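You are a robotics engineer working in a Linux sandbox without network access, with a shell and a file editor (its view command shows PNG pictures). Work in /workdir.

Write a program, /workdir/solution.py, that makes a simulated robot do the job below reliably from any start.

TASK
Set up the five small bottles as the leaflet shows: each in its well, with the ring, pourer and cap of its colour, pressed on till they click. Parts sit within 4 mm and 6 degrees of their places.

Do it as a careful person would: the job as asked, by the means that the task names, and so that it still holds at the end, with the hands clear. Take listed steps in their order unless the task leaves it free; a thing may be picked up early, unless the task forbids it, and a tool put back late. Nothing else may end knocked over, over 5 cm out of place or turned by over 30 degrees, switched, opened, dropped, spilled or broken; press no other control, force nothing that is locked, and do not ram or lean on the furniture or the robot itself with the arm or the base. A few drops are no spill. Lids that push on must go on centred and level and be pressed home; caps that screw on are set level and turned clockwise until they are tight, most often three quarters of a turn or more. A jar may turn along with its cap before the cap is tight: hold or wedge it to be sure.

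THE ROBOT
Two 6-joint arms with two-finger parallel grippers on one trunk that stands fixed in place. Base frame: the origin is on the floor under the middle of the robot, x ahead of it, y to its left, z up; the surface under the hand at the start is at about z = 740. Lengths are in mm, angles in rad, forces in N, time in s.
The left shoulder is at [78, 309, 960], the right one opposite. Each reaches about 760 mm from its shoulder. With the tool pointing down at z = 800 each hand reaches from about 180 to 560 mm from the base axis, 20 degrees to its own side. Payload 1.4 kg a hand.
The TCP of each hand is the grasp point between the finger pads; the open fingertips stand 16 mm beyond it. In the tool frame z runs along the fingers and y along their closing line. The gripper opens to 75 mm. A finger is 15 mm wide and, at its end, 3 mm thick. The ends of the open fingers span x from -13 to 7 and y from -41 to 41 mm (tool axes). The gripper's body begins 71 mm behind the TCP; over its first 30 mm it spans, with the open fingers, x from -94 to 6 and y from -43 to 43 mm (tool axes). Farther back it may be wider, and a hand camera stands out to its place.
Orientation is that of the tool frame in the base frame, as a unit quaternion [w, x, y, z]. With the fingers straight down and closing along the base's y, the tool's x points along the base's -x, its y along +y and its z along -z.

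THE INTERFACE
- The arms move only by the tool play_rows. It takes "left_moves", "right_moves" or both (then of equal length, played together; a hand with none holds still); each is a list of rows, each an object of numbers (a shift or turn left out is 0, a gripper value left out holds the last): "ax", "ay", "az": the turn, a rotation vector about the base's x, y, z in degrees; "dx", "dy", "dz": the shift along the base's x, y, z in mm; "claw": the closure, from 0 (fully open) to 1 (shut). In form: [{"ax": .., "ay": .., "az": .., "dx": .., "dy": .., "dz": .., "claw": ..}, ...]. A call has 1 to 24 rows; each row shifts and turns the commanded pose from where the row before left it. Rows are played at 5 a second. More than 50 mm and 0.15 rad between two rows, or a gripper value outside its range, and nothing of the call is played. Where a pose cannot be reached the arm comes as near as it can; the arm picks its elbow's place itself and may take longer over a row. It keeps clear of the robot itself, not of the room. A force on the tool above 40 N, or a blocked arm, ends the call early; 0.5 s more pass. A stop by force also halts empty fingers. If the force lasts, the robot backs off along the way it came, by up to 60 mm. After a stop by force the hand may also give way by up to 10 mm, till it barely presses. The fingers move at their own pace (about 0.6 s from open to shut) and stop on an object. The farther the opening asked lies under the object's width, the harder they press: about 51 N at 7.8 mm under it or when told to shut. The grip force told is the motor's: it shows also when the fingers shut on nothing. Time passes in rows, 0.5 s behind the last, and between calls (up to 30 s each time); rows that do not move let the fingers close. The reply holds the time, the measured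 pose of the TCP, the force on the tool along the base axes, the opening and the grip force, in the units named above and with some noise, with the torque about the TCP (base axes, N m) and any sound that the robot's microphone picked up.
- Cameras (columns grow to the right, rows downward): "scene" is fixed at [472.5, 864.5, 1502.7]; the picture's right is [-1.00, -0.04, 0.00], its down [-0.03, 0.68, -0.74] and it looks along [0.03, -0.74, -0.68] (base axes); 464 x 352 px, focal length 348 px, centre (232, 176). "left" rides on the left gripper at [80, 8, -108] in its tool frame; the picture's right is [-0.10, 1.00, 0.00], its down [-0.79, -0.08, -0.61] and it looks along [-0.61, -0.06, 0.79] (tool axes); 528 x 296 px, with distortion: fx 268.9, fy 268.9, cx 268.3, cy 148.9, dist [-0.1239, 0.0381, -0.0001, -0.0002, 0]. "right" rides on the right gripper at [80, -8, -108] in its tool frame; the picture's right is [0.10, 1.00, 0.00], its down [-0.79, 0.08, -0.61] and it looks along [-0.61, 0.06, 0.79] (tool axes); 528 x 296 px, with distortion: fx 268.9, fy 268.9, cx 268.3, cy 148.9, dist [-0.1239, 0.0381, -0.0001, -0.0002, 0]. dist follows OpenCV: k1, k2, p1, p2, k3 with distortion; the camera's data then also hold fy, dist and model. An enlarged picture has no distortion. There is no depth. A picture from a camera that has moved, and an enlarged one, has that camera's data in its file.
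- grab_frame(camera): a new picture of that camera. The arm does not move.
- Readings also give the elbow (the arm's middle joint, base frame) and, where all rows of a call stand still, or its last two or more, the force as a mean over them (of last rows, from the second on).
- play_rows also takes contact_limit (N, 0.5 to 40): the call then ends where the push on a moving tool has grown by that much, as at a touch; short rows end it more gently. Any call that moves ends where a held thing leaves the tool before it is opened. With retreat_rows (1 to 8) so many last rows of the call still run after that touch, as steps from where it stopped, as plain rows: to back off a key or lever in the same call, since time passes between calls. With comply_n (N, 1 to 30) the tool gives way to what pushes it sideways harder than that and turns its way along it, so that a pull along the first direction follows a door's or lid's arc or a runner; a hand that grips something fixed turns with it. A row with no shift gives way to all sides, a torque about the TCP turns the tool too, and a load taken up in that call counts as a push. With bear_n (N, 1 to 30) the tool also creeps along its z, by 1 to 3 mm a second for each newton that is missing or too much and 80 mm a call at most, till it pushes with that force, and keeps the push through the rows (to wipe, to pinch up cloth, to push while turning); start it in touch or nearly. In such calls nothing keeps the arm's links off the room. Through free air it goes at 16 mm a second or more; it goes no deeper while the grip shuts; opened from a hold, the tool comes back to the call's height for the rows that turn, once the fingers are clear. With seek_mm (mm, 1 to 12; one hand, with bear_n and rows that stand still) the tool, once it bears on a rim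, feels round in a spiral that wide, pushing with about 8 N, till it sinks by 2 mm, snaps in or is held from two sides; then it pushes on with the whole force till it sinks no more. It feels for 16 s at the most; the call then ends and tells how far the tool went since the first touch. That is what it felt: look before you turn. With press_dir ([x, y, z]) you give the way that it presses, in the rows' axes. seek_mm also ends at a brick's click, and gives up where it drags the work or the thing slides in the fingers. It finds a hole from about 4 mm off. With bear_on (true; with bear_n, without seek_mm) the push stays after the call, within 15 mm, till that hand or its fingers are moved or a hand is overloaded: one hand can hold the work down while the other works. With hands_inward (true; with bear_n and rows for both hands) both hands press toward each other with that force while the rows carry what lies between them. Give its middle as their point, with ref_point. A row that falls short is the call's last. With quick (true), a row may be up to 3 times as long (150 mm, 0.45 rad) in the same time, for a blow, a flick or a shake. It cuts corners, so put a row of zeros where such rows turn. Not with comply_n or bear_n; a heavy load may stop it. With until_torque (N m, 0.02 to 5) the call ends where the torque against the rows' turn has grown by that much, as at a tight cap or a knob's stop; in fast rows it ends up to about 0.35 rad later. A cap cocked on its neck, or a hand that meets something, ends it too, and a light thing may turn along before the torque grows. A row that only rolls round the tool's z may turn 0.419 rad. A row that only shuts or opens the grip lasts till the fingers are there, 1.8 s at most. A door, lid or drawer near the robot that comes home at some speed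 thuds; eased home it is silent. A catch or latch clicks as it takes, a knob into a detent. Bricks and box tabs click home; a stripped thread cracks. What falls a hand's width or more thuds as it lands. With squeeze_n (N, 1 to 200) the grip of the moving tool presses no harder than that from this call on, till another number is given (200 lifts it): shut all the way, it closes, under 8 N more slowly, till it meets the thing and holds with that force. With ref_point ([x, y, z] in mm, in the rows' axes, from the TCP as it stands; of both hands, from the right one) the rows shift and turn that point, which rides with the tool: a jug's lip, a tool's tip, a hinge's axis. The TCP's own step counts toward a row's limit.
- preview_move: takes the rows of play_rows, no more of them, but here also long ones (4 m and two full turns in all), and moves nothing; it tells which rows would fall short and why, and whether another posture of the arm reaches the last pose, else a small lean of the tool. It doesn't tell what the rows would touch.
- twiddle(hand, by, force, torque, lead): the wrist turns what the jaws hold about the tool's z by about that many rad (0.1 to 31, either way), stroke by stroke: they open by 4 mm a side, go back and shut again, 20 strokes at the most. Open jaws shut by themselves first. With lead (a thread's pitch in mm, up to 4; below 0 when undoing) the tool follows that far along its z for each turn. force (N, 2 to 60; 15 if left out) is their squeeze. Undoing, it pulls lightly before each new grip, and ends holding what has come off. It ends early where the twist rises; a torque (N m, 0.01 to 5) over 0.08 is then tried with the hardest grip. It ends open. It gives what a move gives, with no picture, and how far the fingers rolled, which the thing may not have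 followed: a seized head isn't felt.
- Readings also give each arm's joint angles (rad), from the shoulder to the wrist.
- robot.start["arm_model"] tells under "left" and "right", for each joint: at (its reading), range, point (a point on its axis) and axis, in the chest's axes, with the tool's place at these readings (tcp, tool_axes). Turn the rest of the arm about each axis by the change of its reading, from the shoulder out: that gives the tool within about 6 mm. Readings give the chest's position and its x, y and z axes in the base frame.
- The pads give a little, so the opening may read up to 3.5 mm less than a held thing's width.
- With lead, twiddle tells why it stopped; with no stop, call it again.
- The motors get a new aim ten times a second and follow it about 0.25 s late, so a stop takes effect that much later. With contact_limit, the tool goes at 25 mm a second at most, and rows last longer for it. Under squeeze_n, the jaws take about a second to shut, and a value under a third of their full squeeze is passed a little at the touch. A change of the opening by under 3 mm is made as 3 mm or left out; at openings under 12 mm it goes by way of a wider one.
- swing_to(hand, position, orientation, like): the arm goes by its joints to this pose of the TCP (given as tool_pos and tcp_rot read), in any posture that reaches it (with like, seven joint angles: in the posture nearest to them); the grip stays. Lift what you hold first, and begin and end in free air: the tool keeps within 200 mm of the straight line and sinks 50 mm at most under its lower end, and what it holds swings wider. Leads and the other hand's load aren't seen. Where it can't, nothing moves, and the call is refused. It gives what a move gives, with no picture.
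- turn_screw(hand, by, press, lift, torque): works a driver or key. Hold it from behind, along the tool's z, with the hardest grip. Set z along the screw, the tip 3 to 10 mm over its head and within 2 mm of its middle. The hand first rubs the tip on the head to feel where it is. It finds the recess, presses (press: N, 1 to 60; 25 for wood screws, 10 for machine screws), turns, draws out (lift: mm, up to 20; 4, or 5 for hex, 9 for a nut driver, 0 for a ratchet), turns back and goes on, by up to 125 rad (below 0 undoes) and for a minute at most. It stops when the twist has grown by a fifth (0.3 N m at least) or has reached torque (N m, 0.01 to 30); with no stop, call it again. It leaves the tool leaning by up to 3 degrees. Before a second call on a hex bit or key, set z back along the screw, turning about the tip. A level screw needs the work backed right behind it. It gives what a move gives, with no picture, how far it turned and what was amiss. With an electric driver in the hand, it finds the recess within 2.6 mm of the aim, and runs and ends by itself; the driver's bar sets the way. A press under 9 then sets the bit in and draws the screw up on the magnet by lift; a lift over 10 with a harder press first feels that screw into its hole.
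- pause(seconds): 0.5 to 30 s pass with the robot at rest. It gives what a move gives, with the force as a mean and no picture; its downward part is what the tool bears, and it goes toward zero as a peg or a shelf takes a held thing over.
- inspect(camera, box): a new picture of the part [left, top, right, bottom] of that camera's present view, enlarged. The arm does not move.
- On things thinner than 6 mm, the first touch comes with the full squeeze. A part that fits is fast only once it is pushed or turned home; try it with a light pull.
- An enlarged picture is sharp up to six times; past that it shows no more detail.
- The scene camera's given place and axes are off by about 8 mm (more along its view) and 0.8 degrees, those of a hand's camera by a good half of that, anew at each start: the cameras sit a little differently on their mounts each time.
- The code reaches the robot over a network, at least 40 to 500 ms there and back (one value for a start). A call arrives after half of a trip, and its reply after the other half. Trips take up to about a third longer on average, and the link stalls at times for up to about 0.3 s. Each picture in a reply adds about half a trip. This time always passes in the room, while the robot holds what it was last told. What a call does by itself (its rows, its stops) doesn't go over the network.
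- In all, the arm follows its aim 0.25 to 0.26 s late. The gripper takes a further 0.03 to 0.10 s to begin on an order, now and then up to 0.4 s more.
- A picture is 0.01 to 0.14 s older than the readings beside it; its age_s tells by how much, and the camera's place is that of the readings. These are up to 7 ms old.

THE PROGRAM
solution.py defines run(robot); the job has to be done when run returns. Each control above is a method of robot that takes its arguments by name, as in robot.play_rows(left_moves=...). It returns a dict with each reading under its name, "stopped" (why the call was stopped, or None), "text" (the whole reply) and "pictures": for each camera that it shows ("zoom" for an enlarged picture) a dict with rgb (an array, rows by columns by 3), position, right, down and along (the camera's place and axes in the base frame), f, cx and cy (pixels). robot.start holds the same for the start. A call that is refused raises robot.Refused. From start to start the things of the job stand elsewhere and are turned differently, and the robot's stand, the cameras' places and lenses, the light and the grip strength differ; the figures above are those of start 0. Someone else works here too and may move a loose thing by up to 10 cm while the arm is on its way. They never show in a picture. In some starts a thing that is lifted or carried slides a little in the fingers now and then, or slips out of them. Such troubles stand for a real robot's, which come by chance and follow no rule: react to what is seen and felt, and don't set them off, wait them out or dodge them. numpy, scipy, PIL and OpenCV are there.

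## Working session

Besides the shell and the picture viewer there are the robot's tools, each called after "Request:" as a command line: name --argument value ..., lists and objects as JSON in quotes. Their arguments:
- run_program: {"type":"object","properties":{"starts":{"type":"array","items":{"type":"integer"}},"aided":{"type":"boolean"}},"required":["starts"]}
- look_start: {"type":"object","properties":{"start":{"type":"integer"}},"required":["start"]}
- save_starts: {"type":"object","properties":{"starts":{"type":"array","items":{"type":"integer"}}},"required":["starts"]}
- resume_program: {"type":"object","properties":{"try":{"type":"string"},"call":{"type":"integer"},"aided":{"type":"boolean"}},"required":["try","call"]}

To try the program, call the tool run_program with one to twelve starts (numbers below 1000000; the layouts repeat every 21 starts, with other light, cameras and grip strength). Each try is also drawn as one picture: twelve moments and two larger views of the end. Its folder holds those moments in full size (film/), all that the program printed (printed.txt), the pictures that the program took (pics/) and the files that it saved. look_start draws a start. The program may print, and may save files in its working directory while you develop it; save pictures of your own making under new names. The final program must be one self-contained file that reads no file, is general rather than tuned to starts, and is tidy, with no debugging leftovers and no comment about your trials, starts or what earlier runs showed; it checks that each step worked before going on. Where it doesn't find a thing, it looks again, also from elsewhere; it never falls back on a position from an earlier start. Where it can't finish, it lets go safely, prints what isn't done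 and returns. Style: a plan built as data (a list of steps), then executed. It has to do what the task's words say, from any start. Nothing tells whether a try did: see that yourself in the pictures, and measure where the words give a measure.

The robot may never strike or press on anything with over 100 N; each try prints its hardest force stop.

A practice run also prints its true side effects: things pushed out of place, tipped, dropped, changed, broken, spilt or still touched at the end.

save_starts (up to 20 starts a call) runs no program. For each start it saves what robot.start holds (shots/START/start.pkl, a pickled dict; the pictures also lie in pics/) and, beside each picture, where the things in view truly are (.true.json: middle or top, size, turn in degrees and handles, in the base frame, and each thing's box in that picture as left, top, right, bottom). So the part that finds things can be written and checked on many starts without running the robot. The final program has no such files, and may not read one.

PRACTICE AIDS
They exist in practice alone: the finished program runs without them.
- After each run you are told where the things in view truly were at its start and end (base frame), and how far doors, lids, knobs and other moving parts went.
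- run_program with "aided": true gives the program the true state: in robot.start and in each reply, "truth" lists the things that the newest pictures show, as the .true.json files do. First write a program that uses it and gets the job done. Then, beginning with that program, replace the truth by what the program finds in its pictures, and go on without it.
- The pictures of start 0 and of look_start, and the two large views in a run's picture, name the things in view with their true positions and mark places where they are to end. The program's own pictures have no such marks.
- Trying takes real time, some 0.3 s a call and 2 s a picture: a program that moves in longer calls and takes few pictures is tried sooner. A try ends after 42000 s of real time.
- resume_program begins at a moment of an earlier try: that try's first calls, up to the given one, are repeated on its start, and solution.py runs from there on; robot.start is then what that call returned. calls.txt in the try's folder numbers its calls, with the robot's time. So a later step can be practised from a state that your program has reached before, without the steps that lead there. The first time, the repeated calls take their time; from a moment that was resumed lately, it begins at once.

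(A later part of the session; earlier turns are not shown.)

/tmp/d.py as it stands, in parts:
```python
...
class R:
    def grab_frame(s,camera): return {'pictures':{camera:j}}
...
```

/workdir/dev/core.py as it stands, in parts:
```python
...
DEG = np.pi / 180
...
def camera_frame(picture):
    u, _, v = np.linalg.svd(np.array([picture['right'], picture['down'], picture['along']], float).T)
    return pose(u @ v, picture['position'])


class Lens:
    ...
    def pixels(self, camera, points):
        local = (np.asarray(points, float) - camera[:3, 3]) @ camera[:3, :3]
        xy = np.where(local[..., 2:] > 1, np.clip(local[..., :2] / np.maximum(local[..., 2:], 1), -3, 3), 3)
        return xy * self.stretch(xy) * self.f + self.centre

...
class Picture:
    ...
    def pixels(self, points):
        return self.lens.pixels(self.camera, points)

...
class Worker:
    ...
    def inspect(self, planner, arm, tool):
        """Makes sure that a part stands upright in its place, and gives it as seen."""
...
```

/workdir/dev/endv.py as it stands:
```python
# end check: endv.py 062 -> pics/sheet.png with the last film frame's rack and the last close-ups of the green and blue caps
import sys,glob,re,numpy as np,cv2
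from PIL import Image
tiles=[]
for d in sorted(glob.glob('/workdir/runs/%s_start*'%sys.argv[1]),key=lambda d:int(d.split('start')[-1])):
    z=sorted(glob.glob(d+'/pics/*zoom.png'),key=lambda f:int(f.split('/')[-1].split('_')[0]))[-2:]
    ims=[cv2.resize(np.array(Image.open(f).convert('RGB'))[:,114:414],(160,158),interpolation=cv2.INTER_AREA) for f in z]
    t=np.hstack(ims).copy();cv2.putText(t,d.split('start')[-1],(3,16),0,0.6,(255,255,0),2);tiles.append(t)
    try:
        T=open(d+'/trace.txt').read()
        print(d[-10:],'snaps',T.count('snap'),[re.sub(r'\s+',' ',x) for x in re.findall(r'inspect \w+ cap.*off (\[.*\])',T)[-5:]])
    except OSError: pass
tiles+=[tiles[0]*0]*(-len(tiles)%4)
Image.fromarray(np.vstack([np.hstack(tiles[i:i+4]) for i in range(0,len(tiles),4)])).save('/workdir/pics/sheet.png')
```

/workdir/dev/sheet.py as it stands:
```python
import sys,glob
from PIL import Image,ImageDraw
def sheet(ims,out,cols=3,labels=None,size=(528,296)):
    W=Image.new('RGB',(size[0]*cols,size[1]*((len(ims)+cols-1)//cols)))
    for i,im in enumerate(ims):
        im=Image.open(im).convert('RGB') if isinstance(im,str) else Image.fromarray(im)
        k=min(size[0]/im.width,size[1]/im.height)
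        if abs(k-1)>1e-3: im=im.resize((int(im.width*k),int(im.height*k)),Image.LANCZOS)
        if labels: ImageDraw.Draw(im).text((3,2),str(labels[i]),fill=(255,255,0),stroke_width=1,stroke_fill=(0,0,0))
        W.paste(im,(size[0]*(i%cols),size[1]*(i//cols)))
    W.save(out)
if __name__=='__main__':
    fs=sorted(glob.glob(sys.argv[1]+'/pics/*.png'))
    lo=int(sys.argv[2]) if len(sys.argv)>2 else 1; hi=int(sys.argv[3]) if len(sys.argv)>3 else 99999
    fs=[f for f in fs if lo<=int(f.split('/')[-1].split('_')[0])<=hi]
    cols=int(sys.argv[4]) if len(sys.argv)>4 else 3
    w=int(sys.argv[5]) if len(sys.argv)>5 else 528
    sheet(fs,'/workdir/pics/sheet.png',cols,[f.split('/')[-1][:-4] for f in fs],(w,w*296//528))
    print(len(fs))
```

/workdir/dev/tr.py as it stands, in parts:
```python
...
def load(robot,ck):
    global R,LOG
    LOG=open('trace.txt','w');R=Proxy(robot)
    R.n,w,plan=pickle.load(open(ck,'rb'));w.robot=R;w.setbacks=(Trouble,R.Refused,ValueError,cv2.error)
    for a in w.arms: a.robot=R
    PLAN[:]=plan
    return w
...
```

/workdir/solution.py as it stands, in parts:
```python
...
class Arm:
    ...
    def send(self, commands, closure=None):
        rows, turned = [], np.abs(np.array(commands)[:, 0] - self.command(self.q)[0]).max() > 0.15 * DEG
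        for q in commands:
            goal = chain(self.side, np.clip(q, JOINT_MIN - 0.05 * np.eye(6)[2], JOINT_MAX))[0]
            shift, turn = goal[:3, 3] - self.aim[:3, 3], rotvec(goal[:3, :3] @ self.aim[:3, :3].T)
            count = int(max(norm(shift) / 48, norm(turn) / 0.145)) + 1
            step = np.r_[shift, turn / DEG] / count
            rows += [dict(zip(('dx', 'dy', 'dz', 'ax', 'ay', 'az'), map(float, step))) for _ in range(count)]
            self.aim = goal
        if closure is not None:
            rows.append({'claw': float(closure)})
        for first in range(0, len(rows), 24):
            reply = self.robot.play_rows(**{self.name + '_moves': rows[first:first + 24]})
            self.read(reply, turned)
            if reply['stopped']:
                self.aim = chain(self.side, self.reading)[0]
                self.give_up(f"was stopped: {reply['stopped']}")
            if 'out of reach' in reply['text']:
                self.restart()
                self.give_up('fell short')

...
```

Request:
run_program --starts '[85,86,87,88,89,90,91,92,93,94,95,96]'

```text
start 85: the program ran to its end; ended at 1876 s after 1174 calls; force stops 0; side effects: none; picture: runs/066_start85/film.png
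truly, at the start (base frame, mm): small vodka bottle middle [486.0, -243.0, 817.0], turned -44.0 degrees; orange neck ring middle [455.0, 228.0, 748.0], turned 133.0 degrees; small schnapps bottle middle [440.0, 337.0, 817.0], turned 8.0 degrees; red neck ring middle [651.0, 580.0, 748.0], turned 92.0 degrees; small puree bottle middle [325.0, 62.0, 817.0], turned 103.0 degrees; purple neck ring middle [620.0, -113.0, 748.0], turned -10.0 degrees; small cordial bottle middle [500.0, 511.0, 817.0], turned 53.0 degrees; green neck ring middle [420.0, 450.0, 748.0], turned 138.0 degrees; small syrup bottle middle [771.0, 411.0, 817.0], turned -146.0 degrees; blue neck ring middle [478.0, 399.0, 748.0], turned 134.0 degrees; orange pourer middle [287.0, -41.0, 753.0], turned -149.0 degrees; orange dust cap middle [361.0, 187.0, 749.0], turned -58.0 degrees; red pourer middle [379.0, -268.0, 753.0], turned 45.0 degrees; red dust cap middle [556.0, 398.0, 749.0], turned -101.0 degrees; purple pourer middle [454.0, 41.0, 753.0], turned -113.0 degrees; purple dust cap middle [509.0, 261.0, 749.0], turned 140.0 degrees
truly, at the end (base frame, mm): small vodka bottle middle [621.0, 293.0, 823.0], turned 23.0 degrees; orange neck ring middle [621.0, 293.0, 880.0], turned 142.0 degrees; small schnapps bottle middle [599.0, 224.0, 823.0], turned -5.0 degrees; red neck ring middle [599.0, 224.0, 880.0], turned 60.0 degrees; small puree bottle middle [581.0, 153.0, 823.0], turned 129.0 degrees; purple neck ring middle [581.0, 152.0, 880.0], turned 28.0 degrees; small cordial bottle middle [562.0, 83.0, 823.0], turned 5.0 degrees; green neck ring middle [562.0, 82.0, 880.0], turned 92.0 degrees; small syrup bottle middle [543.0, 14.0, 823.0], turned 166.0 degrees; blue neck ring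 middle [544.0, 14.0, 880.0], turned 89.0 degrees; orange pourer middle [621.0, 293.0, 911.0], turned 139.0 degrees; orange dust cap middle [621.0, 293.0, 932.0], turned 180.0 degrees; red pourer middle [599.0, 224.0, 911.0], turned -107.0 degrees; red dust cap middle [599.0, 224.0, 932.0], turned 172.0 degrees; purple pourer middle [581.0, 153.0, 911.0], turned -119.0 degrees; purple dust cap middle [581.0, 153.0, 932.0], turned -152.0 degrees
the blue bottle: the left arm was stopped: stopped in row 6 (left hand): the held thing left the tool; the commanded pose is now the measured one
All five bottles are set up.

start 86: the program ran to its end; ended at 1878 s after 1230 calls; force stops 0; side effects: none; picture: runs/066_start86/film.png
truly, at the start (base frame, mm): small vodka bottle middle [327.0, -250.0, 817.0], turned 160.0 degrees; orange neck ring middle [366.0, 439.0, 748.0], turned -103.0 degrees; small schnapps bottle middle [573.0, 493.0, 817.0], turned 147.0 degrees; red neck ring middle [696.0, 402.0, 748.0], turned 73.0 degrees; small puree bottle middle [513.0, -152.0, 817.0], turned 104.0 degrees; purple neck ring middle [339.0, 186.0, 748.0], turned 40.0 degrees; small cordial bottle middle [689.0, 661.0, 817.0], turned -84.0 degrees; green neck ring middle [464.0, 321.0, 748.0], turned -115.0 degrees; small syrup bottle middle [556.0, 593.0, 817.0], turned 144.0 degrees; blue neck ring middle [479.0, 459.0, 748.0], turned 8.0 degrees; orange pourer middle [248.0, -40.0, 753.0], turned -105.0 degrees; orange dust cap middle [404.0, 502.0, 749.0], turned 19.0 degrees; red pourer middle [314.0, 77.0, 753.0], turned -17.0 degrees; red dust cap middle [413.0, 402.0, 749.0], turned -40.0 degrees; purple pourer middle [542.0, -70.0,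 753.0], turned 163.0 degrees; purple dust cap middle [659.0, 332.0, 749.0], turned -136.0 degrees
truly, at the end (base frame, mm): small vodka bottle middle [582.0, 328.0, 823.0], turned -133.0 degrees; orange neck ring middle [583.0, 329.0, 880.0], turned -126.0 degrees; small schnapps bottle middle [564.0, 258.0, 823.0], turned 126.0 degrees; red neck ring middle [564.0, 258.0, 880.0], turned 72.0 degrees; small puree bottle middle [546.0, 190.0, 823.0], turned 146.0 degrees; purple neck ring middle [546.0, 190.0, 880.0], turned 71.0 degrees; small cordial bottle middle [527.0, 120.0, 823.0], turned -161.0 degrees; green neck ring middle [528.0, 120.0, 880.0], turned -138.0 degrees; small syrup bottle middle [508.0, 50.0, 823.0], turned 84.0 degrees; blue neck ring middle [508.0, 50.0, 880.0], turned -43.0 degrees; orange pourer middle [582.0, 328.0, 911.0], turned 149.0 degrees; orange dust cap middle [582.0, 328.0, 932.0], turned -178.0 degrees; red pourer middle [564.0, 258.0, 911.0], turned -151.0 degrees; red dust cap middle [564.0, 258.0, 932.0], turned -165.0 degrees; purple pourer middle [546.0, 190.0, 911.0], turned -59.0 degrees; purple dust cap middle [546.0, 190.0, 932.0], turned 155.0 degrees
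the red cap: the left arm cannot go straight there
the purple cap did not go in; lining it up again
the purple cap: the left arm did not arrive
All five bottles are set up.

start 87: the program ran to its end; ended at 1550 s after 1172 calls; force stops 0; side effects: none; picture: runs/066_start87/film.png
truly, at the start (base frame, mm): small vodka bottle middle [602.0, -208.0, 817.0], turned 24.0 degrees; orange neck ring middle [317.0, 150.0, 748.0], turned -9.0 degrees; small schnapps bottle middle [605.0, 489.0, 817.0], turned -164.0 degrees; red neck ring middle [559.0, 654.0, 748.0], turned -114.0 degrees; small puree bottle middle [421.0, -162.0, 817.0], turned 149.0 degrees; purple neck ring middle [367.0, 95.0, 748.0], turned -141.0 degrees; small cordial bottle middle [498.0, 540.0, 817.0], turned 126.0 degrees; green neck ring middle [419.0, 527.0, 748.0], turned 131.0 degrees; small syrup bottle middle [378.0, 201.0, 817.0], turned 55.0 degrees; blue neck ring middle [400.0, 313.0, 748.0], turned -78.0 degrees; orange pourer middle [258.0, 42.0, 753.0], turned -113.0 degrees; orange dust cap middle [338.0, 335.0, 749.0], turned 141.0 degrees; red dust cap middle [637.0, 416.0, 749.0], turned -1.0 degrees; purple pourer middle [421.0, -321.0, 753.0], turned 50.0 degrees; purple dust cap middle [375.0, 402.0, 749.0], turned 79.0 degrees; green pourer middle [384.0, -280.0, 753.0], turned 48.0 degrees
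truly, at the end (base frame, mm): small vodka bottle middle [548.0, 292.0, 823.0], turned 67.0 degrees; orange neck ring middle [549.0, 292.0, 880.0], turned 35.0 degrees; small schnapps bottle middle [528.0, 222.0, 823.0], turned 164.0 degrees; red neck ring middle [529.0, 222.0, 880.0], turned -159.0 degrees; small puree bottle middle [510.0, 154.0, 823.0], turned -178.0 degrees; purple neck ring middle [509.0, 155.0, 880.0], turned -123.0 degrees; small cordial bottle middle [491.0, 84.0, 823.0], turned 73.0 degrees; green neck ring middle [492.0, 84.0, 880.0], turned 72.0 degrees; small syrup bottle middle [473.0, 14.0, 823.0], turned 39.0 degrees; blue neck ring middle [474.0, 13.0, 880.0], turned -114.0 degrees; orange pourer middle [548.0, 292.0, 911.0], turned 122.0 degrees; orange dust cap middle [548.0, 292.0, 932.0], turned -179.0 degrees; red pourer middle [528.0, 222.0, 911.0], turned -132.0 degrees; red dust cap middle [528.0, 222.0, 932.0], turned 149.0 degrees; purple pourer middle [510.0, 154.0, 911.0], turned -148.0 degrees; purple dust cap middle [510.0, 154.0, 932.0], turned 167.0 degrees
the blue pourer: it lies differently now
All five bottles are set up.

start 88: the program ran to its end; ended at 1904 s after 1358 calls; force stops 0; side effects: none; picture: runs/066_start88/film.png
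truly, at the start (base frame, mm): small vodka bottle middle [263.0, -244.0, 817.0], turned 151.0 degrees; orange neck ring middle [411.0, 540.0, 748.0], turned -42.0 degrees; small schnapps bottle middle [568.0, 655.0, 817.0], turned -84.0 degrees; red neck ring middle [342.0, 178.0, 748.0], turned 149.0 degrees; small puree bottle middle [570.0, -66.0, 817.0], turned -16.0 degrees; purple neck ring middle [374.0, 480.0, 748.0], turned -59.0 degrees; small cordial bottle middle [625.0, 720.0, 817.0], turned 151.0 degrees; green neck ring middle [636.0, 359.0, 748.0], turned -28.0 degrees; small syrup bottle middle [612.0, 563.0, 817.0], turned -63.0 degrees; blue neck ring middle [408.0, 344.0, 748.0], turned -16.0 degrees; orange pourer middle [257.0, 110.0, 753.0], turned -67.0 degrees; orange dust cap middle [643.0, 443.0, 749.0], turned 52.0 degrees; red pourer middle [414.0, -33.0, 753.0], turned 101.0 degrees; red dust cap middle [330.0, 257.0, 749.0], turned 19.0 degrees; purple pourer middle [373.0, -1.0, 752.0], turned -118.0 degrees; purple dust cap middle [493.0, 461.0, 749.0], turned 140.0 degrees
truly, at the end (base frame, mm): small vodka bottle middle [547.0, 363.0, 823.0], turned -132.0 degrees; orange neck ring middle [547.0, 362.0, 880.0], turned -68.0 degrees; small schnapps bottle middle [528.0, 293.0, 823.0], turned -119.0 degrees; red neck ring middle [529.0, 294.0, 880.0], turned 173.0 degrees; small puree bottle middle [510.0, 223.0, 823.0], turned 5.0 degrees; purple neck ring middle [510.0, 222.0, 880.0], turned -102.0 degrees; small cordial bottle middle [491.0, 154.0, 823.0], turned 97.0 degrees; green neck ring middle [490.0, 154.0, 880.0], turned -61.0 degrees; small syrup bottle middle [472.0, 85.0, 823.0], turned -115.0 degrees; blue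 neck ring middle [472.0, 85.0, 880.0], turned -50.0 degrees; orange pourer middle [547.0, 363.0, 911.0], turned 173.0 degrees; orange dust cap middle [547.0, 363.0, 932.0], turned -103.0 degrees; red pourer middle [528.0, 293.0, 911.0], turned -127.0 degrees; red dust cap middle [528.0, 293.0, 932.0], turned -180.0 degrees; purple pourer middle [510.0, 223.0, 911.0], turned -131.0 degrees; purple dust cap middle [510.0, 223.0, 932.0], turned 166.0 degrees
All five bottles are set up.

start 89: the program ran to its end; ended at 1848 s after 1144 calls; force stops 0; side effects: none; picture: runs/066_start89/film.png
truly, at the start (base frame, mm): small vodka bottle middle [527.0, -216.0, 817.0], turned 52.0 degrees; orange neck ring middle [392.0, 333.0, 748.0], turned -40.0 degrees; small schnapps bottle middle [400.0, 221.0, 817.0], turned 111.0 degrees; red neck ring middle [500.0, 427.0, 748.0], turned 136.0 degrees; small puree bottle middle [601.0, -100.0, 817.0], turned -75.0 degrees; purple neck ring middle [468.0, 316.0, 748.0], turned 56.0 degrees; small cordial bottle middle [463.0, 662.0, 817.0], turned -141.0 degrees; green neck ring middle [599.0, 454.0, 748.0], turned 141.0 degrees; small syrup bottle middle [702.0, 361.0, 817.0], turned 127.0 degrees; blue neck ring middle [422.0, 515.0, 748.0], turned -45.0 degrees; orange pourer middle [468.0, -166.0, 753.0], turned -10.0 degrees; orange dust cap middle [649.0, 289.0, 749.0], turned -113.0 degrees; red pourer middle [383.0, -238.0, 752.0], turned 111.0 degrees; red dust cap middle [311.0, 243.0, 749.0], turned -7.0 degrees; purple pourer middle [306.0, 72.0, 752.0], turned -175.0 degrees; purple dust cap middle [275.0, 99.0, 749.0], turned 39.0 degrees
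truly, at the end (base frame, mm): small vodka bottle middle [582.0, 327.0, 823.0], turned 105.0 degrees; orange neck ring middle [583.0, 326.0, 880.0], turned -43.0 degrees; small schnapps bottle middle [563.0, 258.0, 823.0], turned 119.0 degrees; red neck ring middle [563.0, 258.0, 880.0], turned 114.0 degrees; small puree bottle middle [545.0, 188.0, 823.0], turned -54.0 degrees; purple neck ring middle [545.0, 188.0, 880.0], turned 92.0 degrees; small cordial bottle middle [526.0, 119.0, 823.0], turned 156.0 degrees; green neck ring middle [526.0, 119.0, 880.0], turned 104.0 degrees; small syrup bottle middle [508.0, 50.0, 823.0], turned 92.0 degrees; blue neck ring middle [509.0, 50.0, 880.0], turned -106.0 degrees; orange pourer middle [582.0, 327.0, 911.0], turned 170.0 degrees; orange dust cap middle [582.0, 327.0, 932.0], turned 160.0 degrees; red pourer middle [563.0, 258.0, 911.0], turned -144.0 degrees; red dust cap middle [563.0, 258.0, 932.0], turned 172.0 degrees; purple pourer middle [545.0, 188.0, 911.0], turned -169.0 degrees; purple dust cap middle [545.0, 188.0, 932.0], turned 168.0 degrees
the purple ring: the fingers did not close on it as they should
the purple ring: it is not where it was
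All five bottles are set up.

start 90: the program ran to its end; ended at 1627 s after 1170 calls; force stops 0; side effects: none; picture: runs/066_start90/film.png
truly, at the start (base frame, mm): small vodka bottle middle [531.0, -356.0, 817.0], turned 28.0 degrees; orange neck ring middle [339.0, 69.0, 748.0], turned -117.0 degrees; small schnapps bottle middle [526.0, 398.0, 817.0], turned -36.0 degrees; red neck ring middle [431.0, 304.0, 748.0], turned 99.0 degrees; small puree bottle middle [458.0, -280.0, 817.0], turned 151.0 degrees; purple neck ring middle [585.0, -219.0, 748.0], turned -154.0 degrees; small cordial bottle middle [455.0, 455.0, 817.0], turned -65.0 degrees; green neck ring middle [653.0, 261.0, 748.0], turned 44.0 degrees; small syrup bottle middle [753.0, 289.0, 817.0], turned -21.0 degrees; blue neck ring middle [416.0, 127.0, 748.0], turned -93.0 degrees; orange pourer middle [439.0, -176.0, 752.0], turned -87.0 degrees; orange dust cap middle [601.0, 302.0, 749.0], turned -151.0 degrees; red pourer middle [348.0, -301.0, 753.0], turned -126.0 degrees; red dust cap middle [432.0, -19.0, 749.0], turned -129.0 degrees; purple pourer middle [405.0, -248.0, 753.0], turned 125.0 degrees; purple dust cap middle [502.0, 196.0, 749.0], turned -114.0 degrees
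truly, at the end (base frame, mm): small vodka bottle middle [582.0, 185.0, 823.0], turned 80.0 degrees; orange neck ring middle [582.0, 184.0, 880.0], turned -98.0 degrees; small schnapps bottle middle [564.0, 116.0, 823.0], turned -69.0 degrees; red neck ring middle [564.0, 116.0, 880.0], turned 79.0 degrees; small puree bottle middle [545.0, 47.0, 823.0], turned -176.0 degrees; purple neck ring middle [546.0, 47.0, 880.0], turned -127.0 degrees; small cordial bottle middle [527.0, -21.0, 823.0], turned -120.0 degrees; green neck ring middle [527.0, -21.0, 880.0], turned 29.0 degrees; small syrup bottle middle [508.0, -91.0, 823.0], turned -60.0 degrees; blue neck ring middle [508.0, -92.0, 880.0], turned -97.0 degrees; orange pourer middle [582.0, 185.0, 911.0], turned 42.0 degrees; orange dust cap middle [582.0, 185.0, 932.0], turned -113.0 degrees; red pourer middle [564.0, 116.0, 911.0], turned 158.0 degrees; red dust cap middle [564.0, 116.0, 932.0], turned -179.0 degrees; purple pourer middle [545.0, 47.0, 911.0], turned 62.0 degrees; purple dust cap middle [545.0, 47.0, 932.0], turned 132.0 degrees
the blue ring: it is not where it was
the purple cap: it is not before the fingers
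the purple cap: it lies differently now
All five bottles are set up.

start 91: the program ran to its end; ended at 1759 s after 1163 calls; force stops 0; side effects: none; picture: runs/066_start91/film.png
truly, at the start (base frame, mm): small vodka bottle middle [326.0, -298.0, 817.0], turned -44.0 degrees; orange neck ring middle [366.0, 106.0, 748.0], turned -3.0 degrees; small schnapps bottle middle [581.0, 584.0, 817.0], turned 47.0 degrees; red neck ring middle [464.0, 630.0, 748.0], turned 107.0 degrees; small puree bottle middle [568.0, -210.0, 817.0], turned -123.0 degrees; purple neck ring middle [279.0, 128.0, 748.0], turned -116.0 degrees; small cordial bottle middle [355.0, 315.0, 817.0], turned 102.0 degrees; green neck ring middle [397.0, 382.0, 748.0], turned -152.0 degrees; small syrup bottle middle [687.0, 418.0, 817.0], turned 103.0 degrees; blue neck ring middle [525.0, -95.0, 748.0], turned -72.0 degrees; orange pourer middle [461.0, -134.0, 752.0], turned -39.0 degrees; orange dust cap middle [590.0, 418.0, 749.0], turned -12.0 degrees; red pourer middle [402.0, -235.0, 753.0], turned 25.0 degrees; red dust cap middle [428.0, 272.0, 749.0], turned -179.0 degrees; purple pourer middle [228.0, -91.0, 753.0], turned 43.0 degrees; purple dust cap middle [309.0, 206.0, 749.0], turned 119.0 degrees
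truly, at the end (base frame, mm): small vodka bottle middle [547.0, 292.0, 823.0], turned 7.0 degrees; orange neck ring middle [548.0, 292.0, 880.0], turned 25.0 degrees; small schnapps bottle middle [528.0, 223.0, 823.0], turned 8.0 degrees; red neck ring middle [529.0, 223.0, 880.0], turned 59.0 degrees; small puree bottle middle [511.0, 152.0, 823.0], turned -88.0 degrees; purple neck ring middle [512.0, 152.0, 880.0], turned -65.0 degrees; small cordial bottle middle [491.0, 84.0, 823.0], turned 76.0 degrees; green neck ring middle [491.0, 84.0, 880.0], turned -173.0 degrees; small syrup bottle middle [473.0, 14.0, 823.0], turned 59.0 degrees; blue neck ring middle [473.0, 15.0, 880.0], turned -58.0 degrees; orange pourer middle [547.0, 292.0, 911.0], turned -171.0 degrees; orange dust cap middle [547.0, 292.0, 932.0], turned 163.0 degrees; red pourer middle [528.0, 223.0, 911.0], turned -168.0 degrees; red dust cap middle [528.0, 223.0, 932.0], turned -155.0 degrees; purple pourer middle [511.0, 152.0, 911.0], turned -156.0 degrees; purple dust cap middle [511.0, 152.0, 932.0], turned -131.0 degrees
the red cap did not go in; lining it up again
All five bottles are set up.

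start 92: the program ran to its end; ended at 1626 s after 1081 calls; force stops 0; side effects: none; picture: runs/066_start92/film.png
truly, at the start (base frame, mm): small vodka bottle middle [458.0, -289.0, 817.0], turned -48.0 degrees; orange neck ring middle [406.0, 374.0, 748.0], turned -139.0 degrees; small schnapps bottle middle [626.0, 367.0, 817.0], turned 19.0 degrees; red neck ring middle [615.0, 515.0, 748.0], turned -178.0 degrees; small puree bottle middle [548.0, -218.0, 817.0], turned 165.0 degrees; purple neck ring middle [348.0, 78.0, 748.0], turned -119.0 degrees; small cordial bottle middle [676.0, 569.0, 817.0], turned -155.0 degrees; green neck ring middle [515.0, 451.0, 748.0], turned -141.0 degrees; small syrup bottle middle [421.0, 258.0, 817.0], turned 36.0 degrees; blue neck ring middle [419.0, 94.0, 748.0], turned -132.0 degrees; orange pourer middle [341.0, 159.0, 753.0], turned -3.0 degrees; orange dust cap middle [422.0, 549.0, 749.0], turned -95.0 degrees; red dust cap middle [480.0, 304.0, 749.0], turned -128.0 degrees; purple pourer middle [332.0, 281.0, 752.0], turned -152.0 degrees; purple dust cap middle [298.0, 8.0, 749.0], turned 12.0 degrees; green pourer middle [394.0, -319.0, 752.0], turned -66.0 degrees
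truly, at the end (base frame, mm): small vodka bottle middle [582.0, 257.0, 823.0], turned -8.0 degrees; orange neck ring middle [583.0, 256.0, 880.0], turned -155.0 degrees; small schnapps bottle middle [564.0, 188.0, 823.0], turned 12.0 degrees; red neck ring middle [565.0, 188.0, 880.0], turned 147.0 degrees; small puree bottle middle [545.0, 118.0, 823.0], turned -164.0 degrees; purple neck ring middle [546.0, 118.0, 880.0], turned -101.0 degrees; small cordial bottle middle [527.0, 48.0, 823.0], turned 153.0 degrees; green neck ring middle [526.0, 48.0, 880.0], turned 171.0 degrees; small syrup bottle middle [508.0, -20.0, 823.0], turned 8.0 degrees; blue neck ring middle [508.0, -20.0, 880.0], turned -147.0 degrees; orange pourer middle [582.0, 257.0, 911.0], turned -155.0 degrees; orange dust cap middle [582.0, 257.0, 932.0], turned -174.0 degrees; red pourer middle [564.0, 188.0, 911.0], turned -128.0 degrees; red dust cap middle [564.0, 188.0, 932.0], turned 171.0 degrees; purple pourer middle [545.0, 118.0, 911.0], turned -150.0 degrees; purple dust cap middle [545.0, 118.0, 932.0], turned 160.0 degrees
the red cap: it lies differently now
All five bottles are set up.

start 93: the program ran to its end; ended at 1706 s after 1243 calls; force stops 1, the hardest at 40 N; side effects: none; picture: runs/066_start93/film.png
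truly, at the start (base frame, mm): small vodka bottle middle [539.0, -286.0, 817.0], turned 137.0 degrees; orange neck ring middle [386.0, 195.0, 748.0], turned -173.0 degrees; small schnapps bottle middle [619.0, 412.0, 817.0], turned -74.0 degrees; red neck ring middle [462.0, 597.0, 748.0], turned 129.0 degrees; small puree bottle middle [555.0, -190.0, 817.0], turned -170.0 degrees; purple neck ring middle [334.0, 136.0, 748.0], turned 5.0 degrees; small cordial bottle middle [479.0, 495.0, 817.0], turned -79.0 degrees; green neck ring middle [427.0, 297.0, 748.0], turned -121.0 degrees; small syrup bottle middle [544.0, 553.0, 817.0], turned -72.0 degrees; blue neck ring middle [362.0, 370.0, 748.0], turned -85.0 degrees; orange dust cap middle [448.0, 425.0, 749.0], turned 134.0 degrees; red pourer middle [234.0, -50.0, 753.0], turned 25.0 degrees; red dust cap middle [623.0, 274.0, 749.0], turned -85.0 degrees; purple pourer middle [255.0, 49.0, 752.0], turned -62.0 degrees; purple dust cap middle [386.0, 474.0, 749.0], turned 145.0 degrees; green pourer middle [432.0, -193.0, 753.0], turned -72.0 degrees
truly, at the end (base frame, mm): small vodka bottle middle [547.0, 292.0, 823.0], turned -174.0 degrees; orange neck ring middle [547.0, 293.0, 880.0], turned -155.0 degrees; small schnapps bottle middle [528.0, 223.0, 823.0], turned -94.0 degrees; red neck ring middle [529.0, 222.0, 880.0], turned 84.0 degrees; small puree bottle middle [510.0, 153.0, 823.0], turned -145.0 degrees; purple neck ring middle [510.0, 152.0, 880.0], turned 34.0 degrees; small cordial bottle middle [491.0, 84.0, 823.0], turned -132.0 degrees; green neck ring middle [491.0, 84.0, 880.0], turned -146.0 degrees; small syrup bottle middle [472.0, 14.0, 823.0], turned -136.0 degrees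; blue neck ring middle [473.0, 14.0, 880.0], turned -147.0 degrees; orange pourer middle [547.0, 292.0, 911.0], turned -170.0 degrees; orange dust cap middle [547.0, 292.0, 932.0], turned -177.0 degrees; red pourer middle [528.0, 223.0, 911.0], turned -145.0 degrees; red dust cap middle [528.0, 223.0, 932.0], turned 147.0 degrees; purple pourer middle [510.0, 153.0, 911.0], turned -136.0 degrees; purple dust cap middle [510.0, 153.0, 932.0], turned 175.0 degrees
the orange bottle: the left arm was stopped: stopped in row 6 (left hand): the held thing left the tool; the commanded pose is now the measured one
the orange pourer: the right arm cannot go straight there
the orange pourer: the right arm strayed
the orange pourer: the right arm strayed
the green pourer: the fingers did not close on it as they should
the green cap: the left arm was stopped: stopped in row 5 (left hand): the force on the tool passed its limit at 40 N (the readings are from after the stop); the commanded pose is now the measured one
All five bottles are set up.

start 94: the program ran to its end; ended at 1718 s after 1216 calls; force stops 0; side effects: none; picture: runs/066_start94/film.png
truly, at the start (base frame, mm): small vodka bottle middle [384.0, -113.0, 817.0], turned -104.0 degrees; orange neck ring middle [300.0, 249.0, 748.0], turned 154.0 degrees; small schnapps bottle middle [678.0, 533.0, 817.0], turned 84.0 degrees; red neck ring middle [449.0, 682.0, 748.0], turned -54.0 degrees; small puree bottle middle [438.0, -36.0, 817.0], turned -96.0 degrees; purple neck ring middle [374.0, 295.0, 748.0], turned 175.0 degrees; small cordial bottle middle [536.0, 640.0, 817.0], turned 168.0 degrees; green neck ring middle [357.0, 216.0, 748.0], turned -132.0 degrees; small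 syrup bottle middle [429.0, 417.0, 817.0], turned 56.0 degrees; blue neck ring middle [325.0, 380.0, 748.0], turned 35.0 degrees; orange dust cap middle [400.0, 541.0, 749.0], turned -95.0 degrees; red pourer middle [535.0, -6.0, 752.0], turned -41.0 degrees; red dust cap middle [612.0, 436.0, 749.0], turned 118.0 degrees; purple pourer middle [511.0, 289.0, 776.0], turned 77.0 degrees; purple dust cap middle [598.0, 339.0, 749.0], turned -121.0 degrees; green pourer middle [485.0, -147.0, 753.0], turned -162.0 degrees
truly, at the end (base frame, mm): small vodka bottle middle [547.0, 363.0, 823.0], turned -41.0 degrees; orange neck ring middle [547.0, 364.0, 880.0], turned -141.0 degrees; small schnapps bottle middle [528.0, 293.0, 823.0], turned 63.0 degrees; red neck ring middle [529.0, 293.0, 880.0], turned -100.0 degrees; small puree bottle middle [510.0, 225.0, 823.0], turned -64.0 degrees; purple neck ring middle [510.0, 225.0, 880.0], turned 167.0 degrees; small cordial bottle middle [491.0, 154.0, 823.0], turned 115.0 degrees; green neck ring middle [491.0, 154.0, 880.0], turned -120.0 degrees; small syrup bottle middle [473.0, 85.0, 823.0], turned 13.0 degrees; blue neck ring middle [473.0, 85.0, 880.0], turned -39.0 degrees; orange pourer middle [547.0, 363.0, 911.0], turned 176.0 degrees; orange dust cap middle [547.0, 363.0, 932.0], turned -151.0 degrees; red pourer middle [528.0, 293.0, 911.0], turned -167.0 degrees; red dust cap middle [528.0, 293.0, 932.0], turned 179.0 degrees; purple pourer middle [510.0, 225.0, 911.0], turned 68.0 degrees; purple dust cap middle [510.0, 225.0, 932.0], turned 148.0 degrees
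the purple pourer: it is not before the fingers
the purple pourer: it is not where it was
All five bottles are set up.

start 95: the program ran to its end; ended at 1955 s after 1184 calls; force stops 0; side effects: none; picture: runs/066_start95/film.png
truly, at the start (base frame, mm): small vodka bottle middle [581.0, -196.0, 817.0], turned 77.0 degrees; orange neck ring middle [405.0, 110.0, 748.0], turned 58.0 degrees; small schnapps bottle middle [484.0, 582.0, 817.0], turned 0.0 degrees; red neck ring middle [422.0, 454.0, 748.0], turned 148.0 degrees; small puree bottle middle [339.0, 136.0, 817.0], turned 135.0 degrees; purple neck ring middle [414.0, 363.0, 748.0], turned -29.0 degrees; small cordial bottle middle [505.0, 482.0, 817.0], turned -114.0 degrees; green neck ring middle [633.0, 483.0, 748.0], turned -123.0 degrees; small syrup bottle middle [551.0, 700.0, 817.0], turned -12.0 degrees; blue neck ring middle [468.0, 403.0, 748.0], turned -80.0 degrees; orange pourer middle [384.0, -191.0, 753.0], turned 34.0 degrees; orange dust cap middle [622.0, 381.0, 749.0], turned -37.0 degrees; red pourer middle [437.0, -51.0, 752.0], turned 67.0 degrees; red dust cap middle [367.0, 261.0, 749.0], turned 132.0 degrees; purple pourer middle [609.0, -71.0, 753.0], turned 132.0 degrees; purple dust cap middle [481.0, 276.0, 749.0], turned -174.0 degrees
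truly, at the end (base frame, mm): small vodka bottle middle [582.0, 327.0, 823.0], turned 129.0 degrees; orange neck ring middle [582.0, 326.0, 880.0], turned 105.0 degrees; small schnapps bottle middle [563.0, 259.0, 823.0], turned -40.0 degrees; red neck ring middle [563.0, 259.0, 880.0], turned 121.0 degrees; small puree bottle middle [545.0, 189.0, 823.0], turned 152.0 degrees; purple neck ring middle [546.0, 188.0, 880.0], turned -54.0 degrees; small cordial bottle middle [527.0, 120.0, 823.0], turned -157.0 degrees; green neck ring middle [527.0, 120.0, 880.0], turned -162.0 degrees; small syrup bottle middle [508.0, 50.0, 823.0], turned -75.0 degrees; blue neck ring middle [508.0, 51.0, 880.0], turned -121.0 degrees; orange pourer middle [582.0, 327.0, 911.0], turned 128.0 degrees; orange dust cap middle [582.0, 327.0, 932.0], turned 159.0 degrees; red pourer middle [563.0, 259.0, 911.0], turned -174.0 degrees; red dust cap middle [563.0, 259.0, 932.0], turned -162.0 degrees; purple pourer middle [545.0, 189.0, 911.0], turned 166.0 degrees; purple dust cap middle [545.0, 189.0, 932.0], turned -159.0 degrees
the orange ring: it is not where it was
the orange pourer: the right arm cannot go straight there
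the purple pourer: it lies differently now
the purple cap: it is not before the fingers
All five bottles are set up.

start 96: the program ran to its end; ended at 1772 s after 1172 calls; force stops 0; side effects: none; picture: runs/066_start96/film.png
truly, at the start (base frame, mm): small vodka bottle middle [560.0, -301.0, 817.0], turned -156.0 degrees; orange neck ring middle [403.0, 61.0, 748.0], turned -80.0 degrees; small schnapps bottle middle [410.0, 328.0, 817.0], turned 69.0 degrees; red neck ring middle [547.0, 416.0, 748.0], turned -110.0 degrees; small puree bottle middle [481.0, -241.0, 817.0], turned 13.0 degrees; purple neck ring middle [291.0, -20.0, 748.0], turned -137.0 degrees; small cordial bottle middle [660.0, 218.0, 817.0], turned 153.0 degrees; green neck ring middle [362.0, 260.0, 748.0], turned 143.0 degrees; small syrup bottle middle [557.0, 246.0, 817.0], turned 117.0 degrees; blue neck ring middle [471.0, 279.0, 748.0], turned 162.0 degrees; orange pourer middle [264.0, -125.0, 753.0], turned -85.0 degrees; orange dust cap middle [429.0, 150.0, 749.0], turned -168.0 degrees; red pourer middle [487.0, -453.0, 753.0], turned 20.0 degrees; red dust cap middle [308.0, 78.0, 749.0], turned -149.0 degrees; purple pourer middle [205.0, -240.0, 753.0], turned -25.0 degrees; purple dust cap middle [376.0, 173.0, 749.0], turned -69.0 degrees
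truly, at the end (base frame, mm): small vodka bottle middle [547.0, 150.0, 823.0], turned -114.0 degrees; orange neck ring middle [547.0, 150.0, 880.0], turned -62.0 degrees; small schnapps bottle middle [527.0, 82.0, 823.0], turned 40.0 degrees; red neck ring middle [527.0, 82.0, 880.0], turned -152.0 degrees; small puree bottle middle [512.0, 12.0, 823.0], turned 40.0 degrees; purple neck ring middle [512.0, 11.0, 880.0], turned -99.0 degrees; small cordial bottle middle [491.0, -57.0, 823.0], turned 121.0 degrees; green neck ring middle [491.0, -57.0, 880.0], turned 125.0 degrees; small syrup bottle middle [473.0, -126.0, 823.0], turned 78.0 degrees; blue neck ring middle [473.0, -127.0, 880.0], turned 119.0 degrees; orange pourer middle [547.0, 150.0, 911.0], turned 172.0 degrees; orange dust cap middle [547.0, 150.0, 932.0], turned -154.0 degrees; red pourer middle [527.0, 82.0, 911.0], turned -148.0 degrees; red dust cap middle [527.0, 82.0, 932.0], turned 154.0 degrees; purple pourer middle [512.0, 12.0, 911.0], turned -157.0 degrees; purple dust cap middle [512.0, 12.0, 932.0], turned 148.0 degrees
the green bottle: it is not before the fingers
the red ring: it is not before the fingers
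the red ring: it is not where it was
the purple pourer: the right arm has no free way
the purple pourer did not go in; lining it up again
All five bottles are set up.
```

```bash
cd /workdir && cmp solution.py dev/final_v1.py && python3 dev/endv.py 066; ls runs/066_start93/film; tail -150 runs/066_start93/calls.txt | tr '\n' ';' | sed 's/play_rows/P/g; s/inspect/I/g; s/ s / /g'; ls runs/066_start93/pics/*.png | sed 's|.*/||' | sort -n | tail -32 | tr '\n' ' '
```

```text
00_0s.png
01_44s.png
02_85s.png
03_170s.png
04_285s.png
05_397s.png
06_610s.png
07_796s.png
08_980s.png
09_1211s.png
10_1415s.png
11_1706s.png
1094 1502.7 swing_to;1095 1503.8 P;1096 1509.3 P;1097 1510.1 P;1098 1513.5 P;1099 1514.7 P;1100 1514.8 grab_frame;1101 1515.0 I;1102 1515.3 I;1103 1518.0 P;1104 1518.8 swing_to;1105 1519.8 P;1106 1519.9 I;1107 1521.3 P;1108 1522.6 P;1109 1522.7 I;1110 1524.1 P;1111 1524.9 P;1112 1525.7 P;1113 1527.1 P;1114 1528.8 P;1115 1528.8 I;1116 1530.5 P;1117 1536.1 P;1118 1539.7 P;1119 1540.5 P;1120 1540.6 I;1121 1541.9 P;1122 1543.9 P;1123 1544.0 I;1124 1545.0 P;1125 1546.0 P;1126 1546.8 P;1127 1548.8 P;1128 1550.6 P;1129 1551.6 P;1130 1552.7 P;1131 1553.7 P;1132 1554.9 P;1133 1556.3 P;1134 1561.9 P;1135 1562.7 P;1136 1566.3 P;1137 1567.1 swing_to;1138 1568.5 P;1139 1568.6 I;1140 1570.1 P;1141 1571.8 P;1142 1573.6 P;1143 1574.4 P;1144 1576.4 P;1145 1577.2 P;1146 1578.4 P;1147 1579.4 P;1148 1580.4 P;1149 1581.4 P;1150 1582.4 P;1151 1583.6 P;1152 1585.4 P;1153 1592.9 P;1154 1593.7 swing_to;1155 1595.2 P;1156 1595.2 I;1157 1596.7 P;1158 1598.0 P;1159 1598.1 I;1160 1599.8 P;1161 1600.6 P;1162 1602.2 P;1163 1603.0 P;1164 1604.7 P;1165 1606.3 P;1166 1609.1 P;1167 1610.7 P;1168 1612.1 P;1169 1613.1 P;1170 1614.3 P;1171 1615.8 P;1172 1619.2 P;1173 1620.0 swing_to;1174 1621.2 P;1175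 1621.3 I;1176 1622.7 pause;1177 1622.8 I;1178 1624.1 P;1179 1625.7 P;1180 1625.8 I;1181 1627.3 P;1182 1628.7 P;1183 1629.5 P;1184 1630.7 P;1185 1630.8 I;1186 1632.8 P;1187 1638.6 P;1188 1642.4 P;1189 1643.2 P;1190 1643.2 I;1191 1645.0 P;1192 1647.0 P;1193 1647.8 P;1194 1647.9 I;1195 1648.8 P;1196 1649.6 P;1197 1651.4 P;1198 1653.2 P;1199 1654.2 P;1200 1655.2 P;1201 1656.2 P;1202 1657.4 P;1203 1658.8 P;1204 1662.3 P;1205 1663.2 swing_to;1206 1664.6 P;1207 1664.7 I;1208 1666.1 P;1209 1667.8 P;1210 1669.5 P;1211 1671.4 P;1212 1672.7 P;1213 1673.7 P;1214 1674.7 P;1215 1675.7 P;1216 1676.7 P;1217 1677.9 P;1218 1679.7 P;1219 1682.4 P;1220 1683.2 swing_to;1221 1684.4 P;1222 1684.5 I;1223 1686.0 P;1224 1686.8 swing_to;1225 1687.8 P;1226 1687.9 I;1227 1689.7 P;1228 1690.5 swing_to;1229 1691.5 P;1230 1691.6 I;1231 1693.5 P;1232 1694.3 swing_to;1233 1695.3 P;1234 1695.4 I;1235 1696.9 P;1236 1697.7 swing_to;1237 1698.7 P;1238 1698.8 I;1239 1700.3 P;1240 1701.1 swing_to;1241 1702.1 P;1242 1702.2 I;1243 1706.1 P;1093_zoom.png 1096_zoom.png 1101_zoom.png 1106_zoom.png 1110_zoom.png 1123_zoom.png 1140_zoom.png 1143_zoom.png 1161_right.png 1162_zoom.png 1163_zoom.png 1167_zoom.png 1170_zoom.png 1176_zoom.png 1181_zoom.png 1184_zoom.png 1200_zoom.png 1218_zoom.png 1221_zoom.png 1237_zoom.png 1239_zoom.png 1242_zoom.png 1247_zoom.png 1252_zoom.png 1256_zoom.png 1270_zoom.png 1285_zoom.png 1289_zoom.png 1293_zoom.png 1297_zoom.png 1301_zoom.png 1305_zoom.png 
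```

View /workdir/pics/sheet.png

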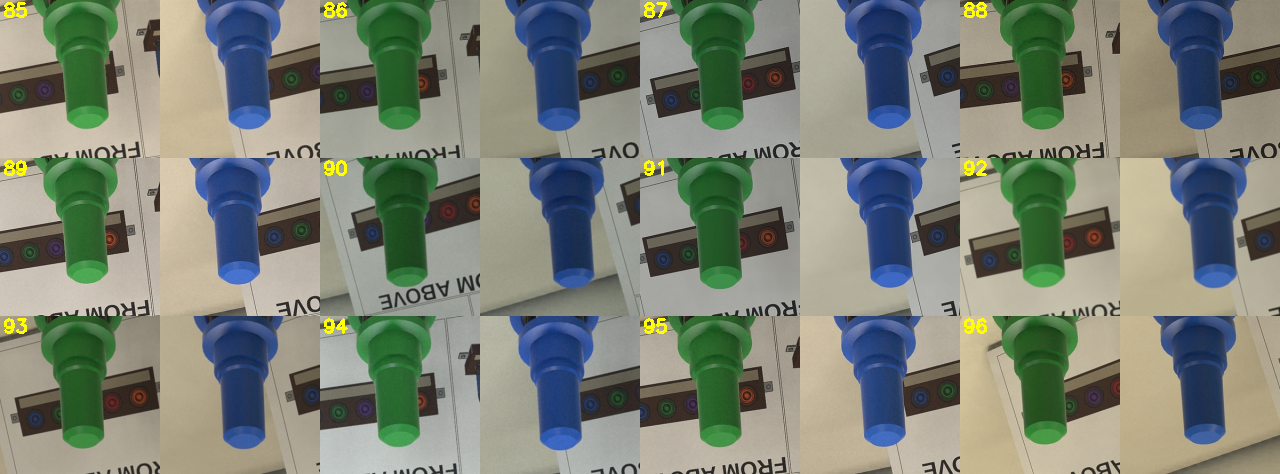

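```bash
cd /workdir && sed -n 1045,1104p runs/066_start93/calls.txt | tr '\n' ';' | sed 's/play_rows/P/g; s/inspect/I/g; s/ s / /g'; echo; cat dev/pv.py; ls runs/066_start93/pics/*.png | sed 's|.*/||' | sort -n | tail -36 | head -14 | tr '\n' ' '; python3 - <<'EOF'
import json,glob,numpy as np
np.set_printoptions(precision=2,suppress=True)
for f in sorted(glob.glob('/workdir/runs/066_start93/pics/*.json'),key=lambda f:int(f.split('/')[-1].split('_')[0]))[-30:-18]:
    j=json.load(open(f));print(f.split('/')[-1],np.array(j['position']).round(),np.array(j['along']),{k:v for k,v in j.items() if k in('time_s','age_s')})
EOF
```

```text
1045 1427.3 P;1046 1427.4 I;1047 1431.4 P;1048 1433.2 P;1049 1434.0 P;1050 1434.1 I;1051 1435.3 P;1052 1436.1 P;1053 1438.1 P;1054 1440.5 P;1055 1441.5 P;1056 1442.6 P;1057 1443.6 P;1058 1444.8 P;1059 1446.2 P;1060 1450.5 P;1061 1451.3 swing_to;1062 1452.8 P;1063 1452.8 I;1064 1454.3 P;1065 1455.9 P;1066 1457.7 P;1067 1458.5 P;1068 1459.3 P;1069 1461.3 P;1070 1462.5 P;1071 1463.7 P;1072 1464.8 P;1073 1465.8 P;1074 1466.8 P;1075 1468.0 P;1076 1469.8 P;1077 1476.6 P;1078 1477.4 swing_to;1079 1478.6 P;1080 1478.7 I;1081 1480.2 P;1082 1481.4 P;1083 1481.5 I;1084 1483.2 P;1085 1484.0 P;1086 1485.6 P;1087 1486.5 P;1088 1487.7 P;1089 1489.3 P;1090 1495.3 P;1091 1498.1 P;1092 1500.0 P;1093 1501.8 P;1094 1502.7 swing_to;1095 1503.8 P;1096 1509.3 P;1097 1510.1 P;1098 1513.5 P;1099 1514.7 P;1100 1514.8 grab_frame;1101 1515.0 I;1102 1515.3 I;1103 1518.0 P;1104 1518.8 swing_to;
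"""python3 dev/pv.py rundir item... : sheet of the pictures taken at these calls (a-b for a range); fN for a film frame"""
import sys,glob,re,os
from sheet import sheet
d='/workdir/runs/'+sys.argv[1];calls=[l.split() for l in open(d+'/calls.txt')]
pics=[p for p in sorted(glob.glob(d+'/pics/*.png'),key=lambda f:int(f.split('/')[-1].split('_')[0])) if not p.split('/')[-1].startswith('000_')]
at=dict(zip([int(c[0]) for c in calls if c[-1] in('inspect','grab_frame')][-len(pics):],pics))
fs,ls=[],[]
for it in sys.argv[2:]:
    if it[0]=='f': fs+=sorted(glob.glob(d+'/film/%02d_*'%int(it[1:])));ls.append(fs[-1].split('/')[-1]);continue
    a,b=(list(map(int,it.split('-')))*2)[:2] if '-' not in it else map(int,it.split('-'))
    for c in range(a,b+1):
        if c in at: fs.append(at[c]);ls.append(c)
w=int(os.environ.get('W',400));sheet(fs,'/workdir/pics/sheet.png',int(os.environ.get('C',3)),ls,(w,w*296//528));print(ls)
1055_zoom.png 1060_zoom.png 1064_zoom.png 1076_zoom.png 1093_zoom.png 1096_zoom.png 1101_zoom.png 1106_zoom.png 1110_zoom.png 1123_zoom.png 1140_zoom.png 1143_zoom.png 1161_right.png 1162_zoom.png 1101_zoom.json [402. 454. 890.] [-0.19  0.23 -0.95] {'age_s': 0.038}
1106_zoom.json [346. 216. 922.] [ 0.86 -0.37  0.34] {'age_s': 0.043}
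1110_zoom.json [391. 201. 898.] [ 0.76 -0.34  0.55] {'age_s': 0.055}
1123_zoom.json [ 378.  206. 1087.] [ 0.78 -0.34 -0.52] {'age_s': 0.038}
1140_zoom.json [293. 278. 834.] [ 0.62 -0.78 -0.12] {'age_s': 0.043}
1143_zoom.json [307. 255. 800.] [ 0.64 -0.76 -0.12] {'age_s': 0.039}
1161_right.json [ 208.  -33. 1132.] [ 0.45 -0.17 -0.88] {'age_s': 0.05}
1162_zoom.json [ 208.  -33. 1132.] [ 0.45 -0.17 -0.88] {'age_s': 0.043}
1163_zoom.json [ 208.  -33. 1132.] [ 0.45 -0.17 -0.88] {'age_s': 0.033}
1167_zoom.json [ 397. -176.  958.] [ 0.3  -0.07 -0.95] {'age_s': 0.037}
1170_zoom.json [ 384. -166.  916.] [ 0.3  -0.08 -0.95] {'age_s': 0.037}
1176_zoom.json [ 376. -159.  889.] [ 0.3  -0.08 -0.95] {'age_s': 0.043}
```

```bash
cd /workdir/dev && W=440 python3 pv.py 066_start93 1080-1110 f10
```

```text
[1080, 1083, 1100, 1101, 1102, 1106, 1109, '10_1415s.png']
```

View /workdir/pics/sheet.png

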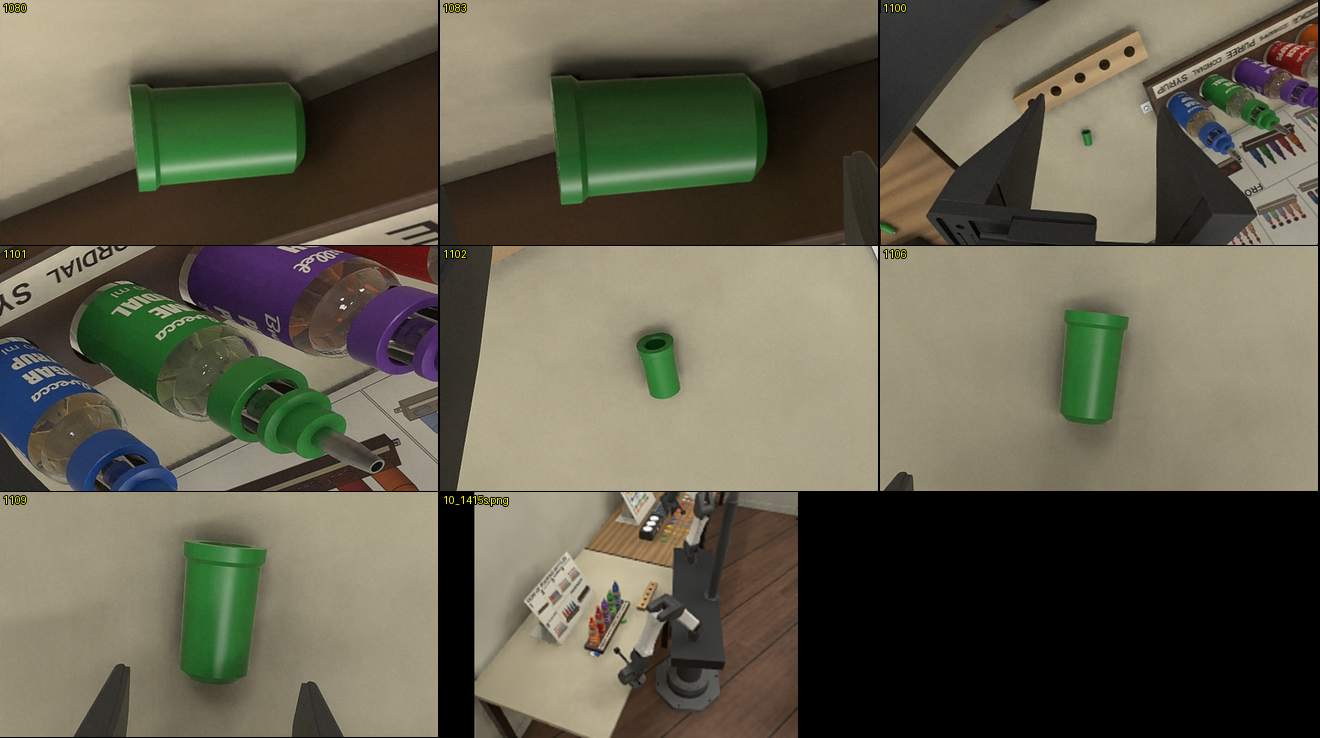

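```bash
cd /workdir && cat > solution.py <<'EOF'
import sys;sys.path.insert(0,'/workdir/dev')
from core import *
from PIL import Image
def run(robot):
    s=robot.start
    print(s['text'][:900])
    print('q',(np.array(s['left_joint angles'])/DEG).round(1))
    p=robot.grab_frame(camera='scene')['pictures']['scene'];l=Lens(p);c=l.pixels(camera_frame(p),np.array(s['left_tool_pos'],float))
    h=np.array([70,53]);c=np.clip(c,h,l.size-h)
    robot.inspect(camera='scene',box=[int(v) for v in np.r_[c-h,c+h]])
    robot.grab_frame(camera='left')
EOF
```

```text
(no output)
```

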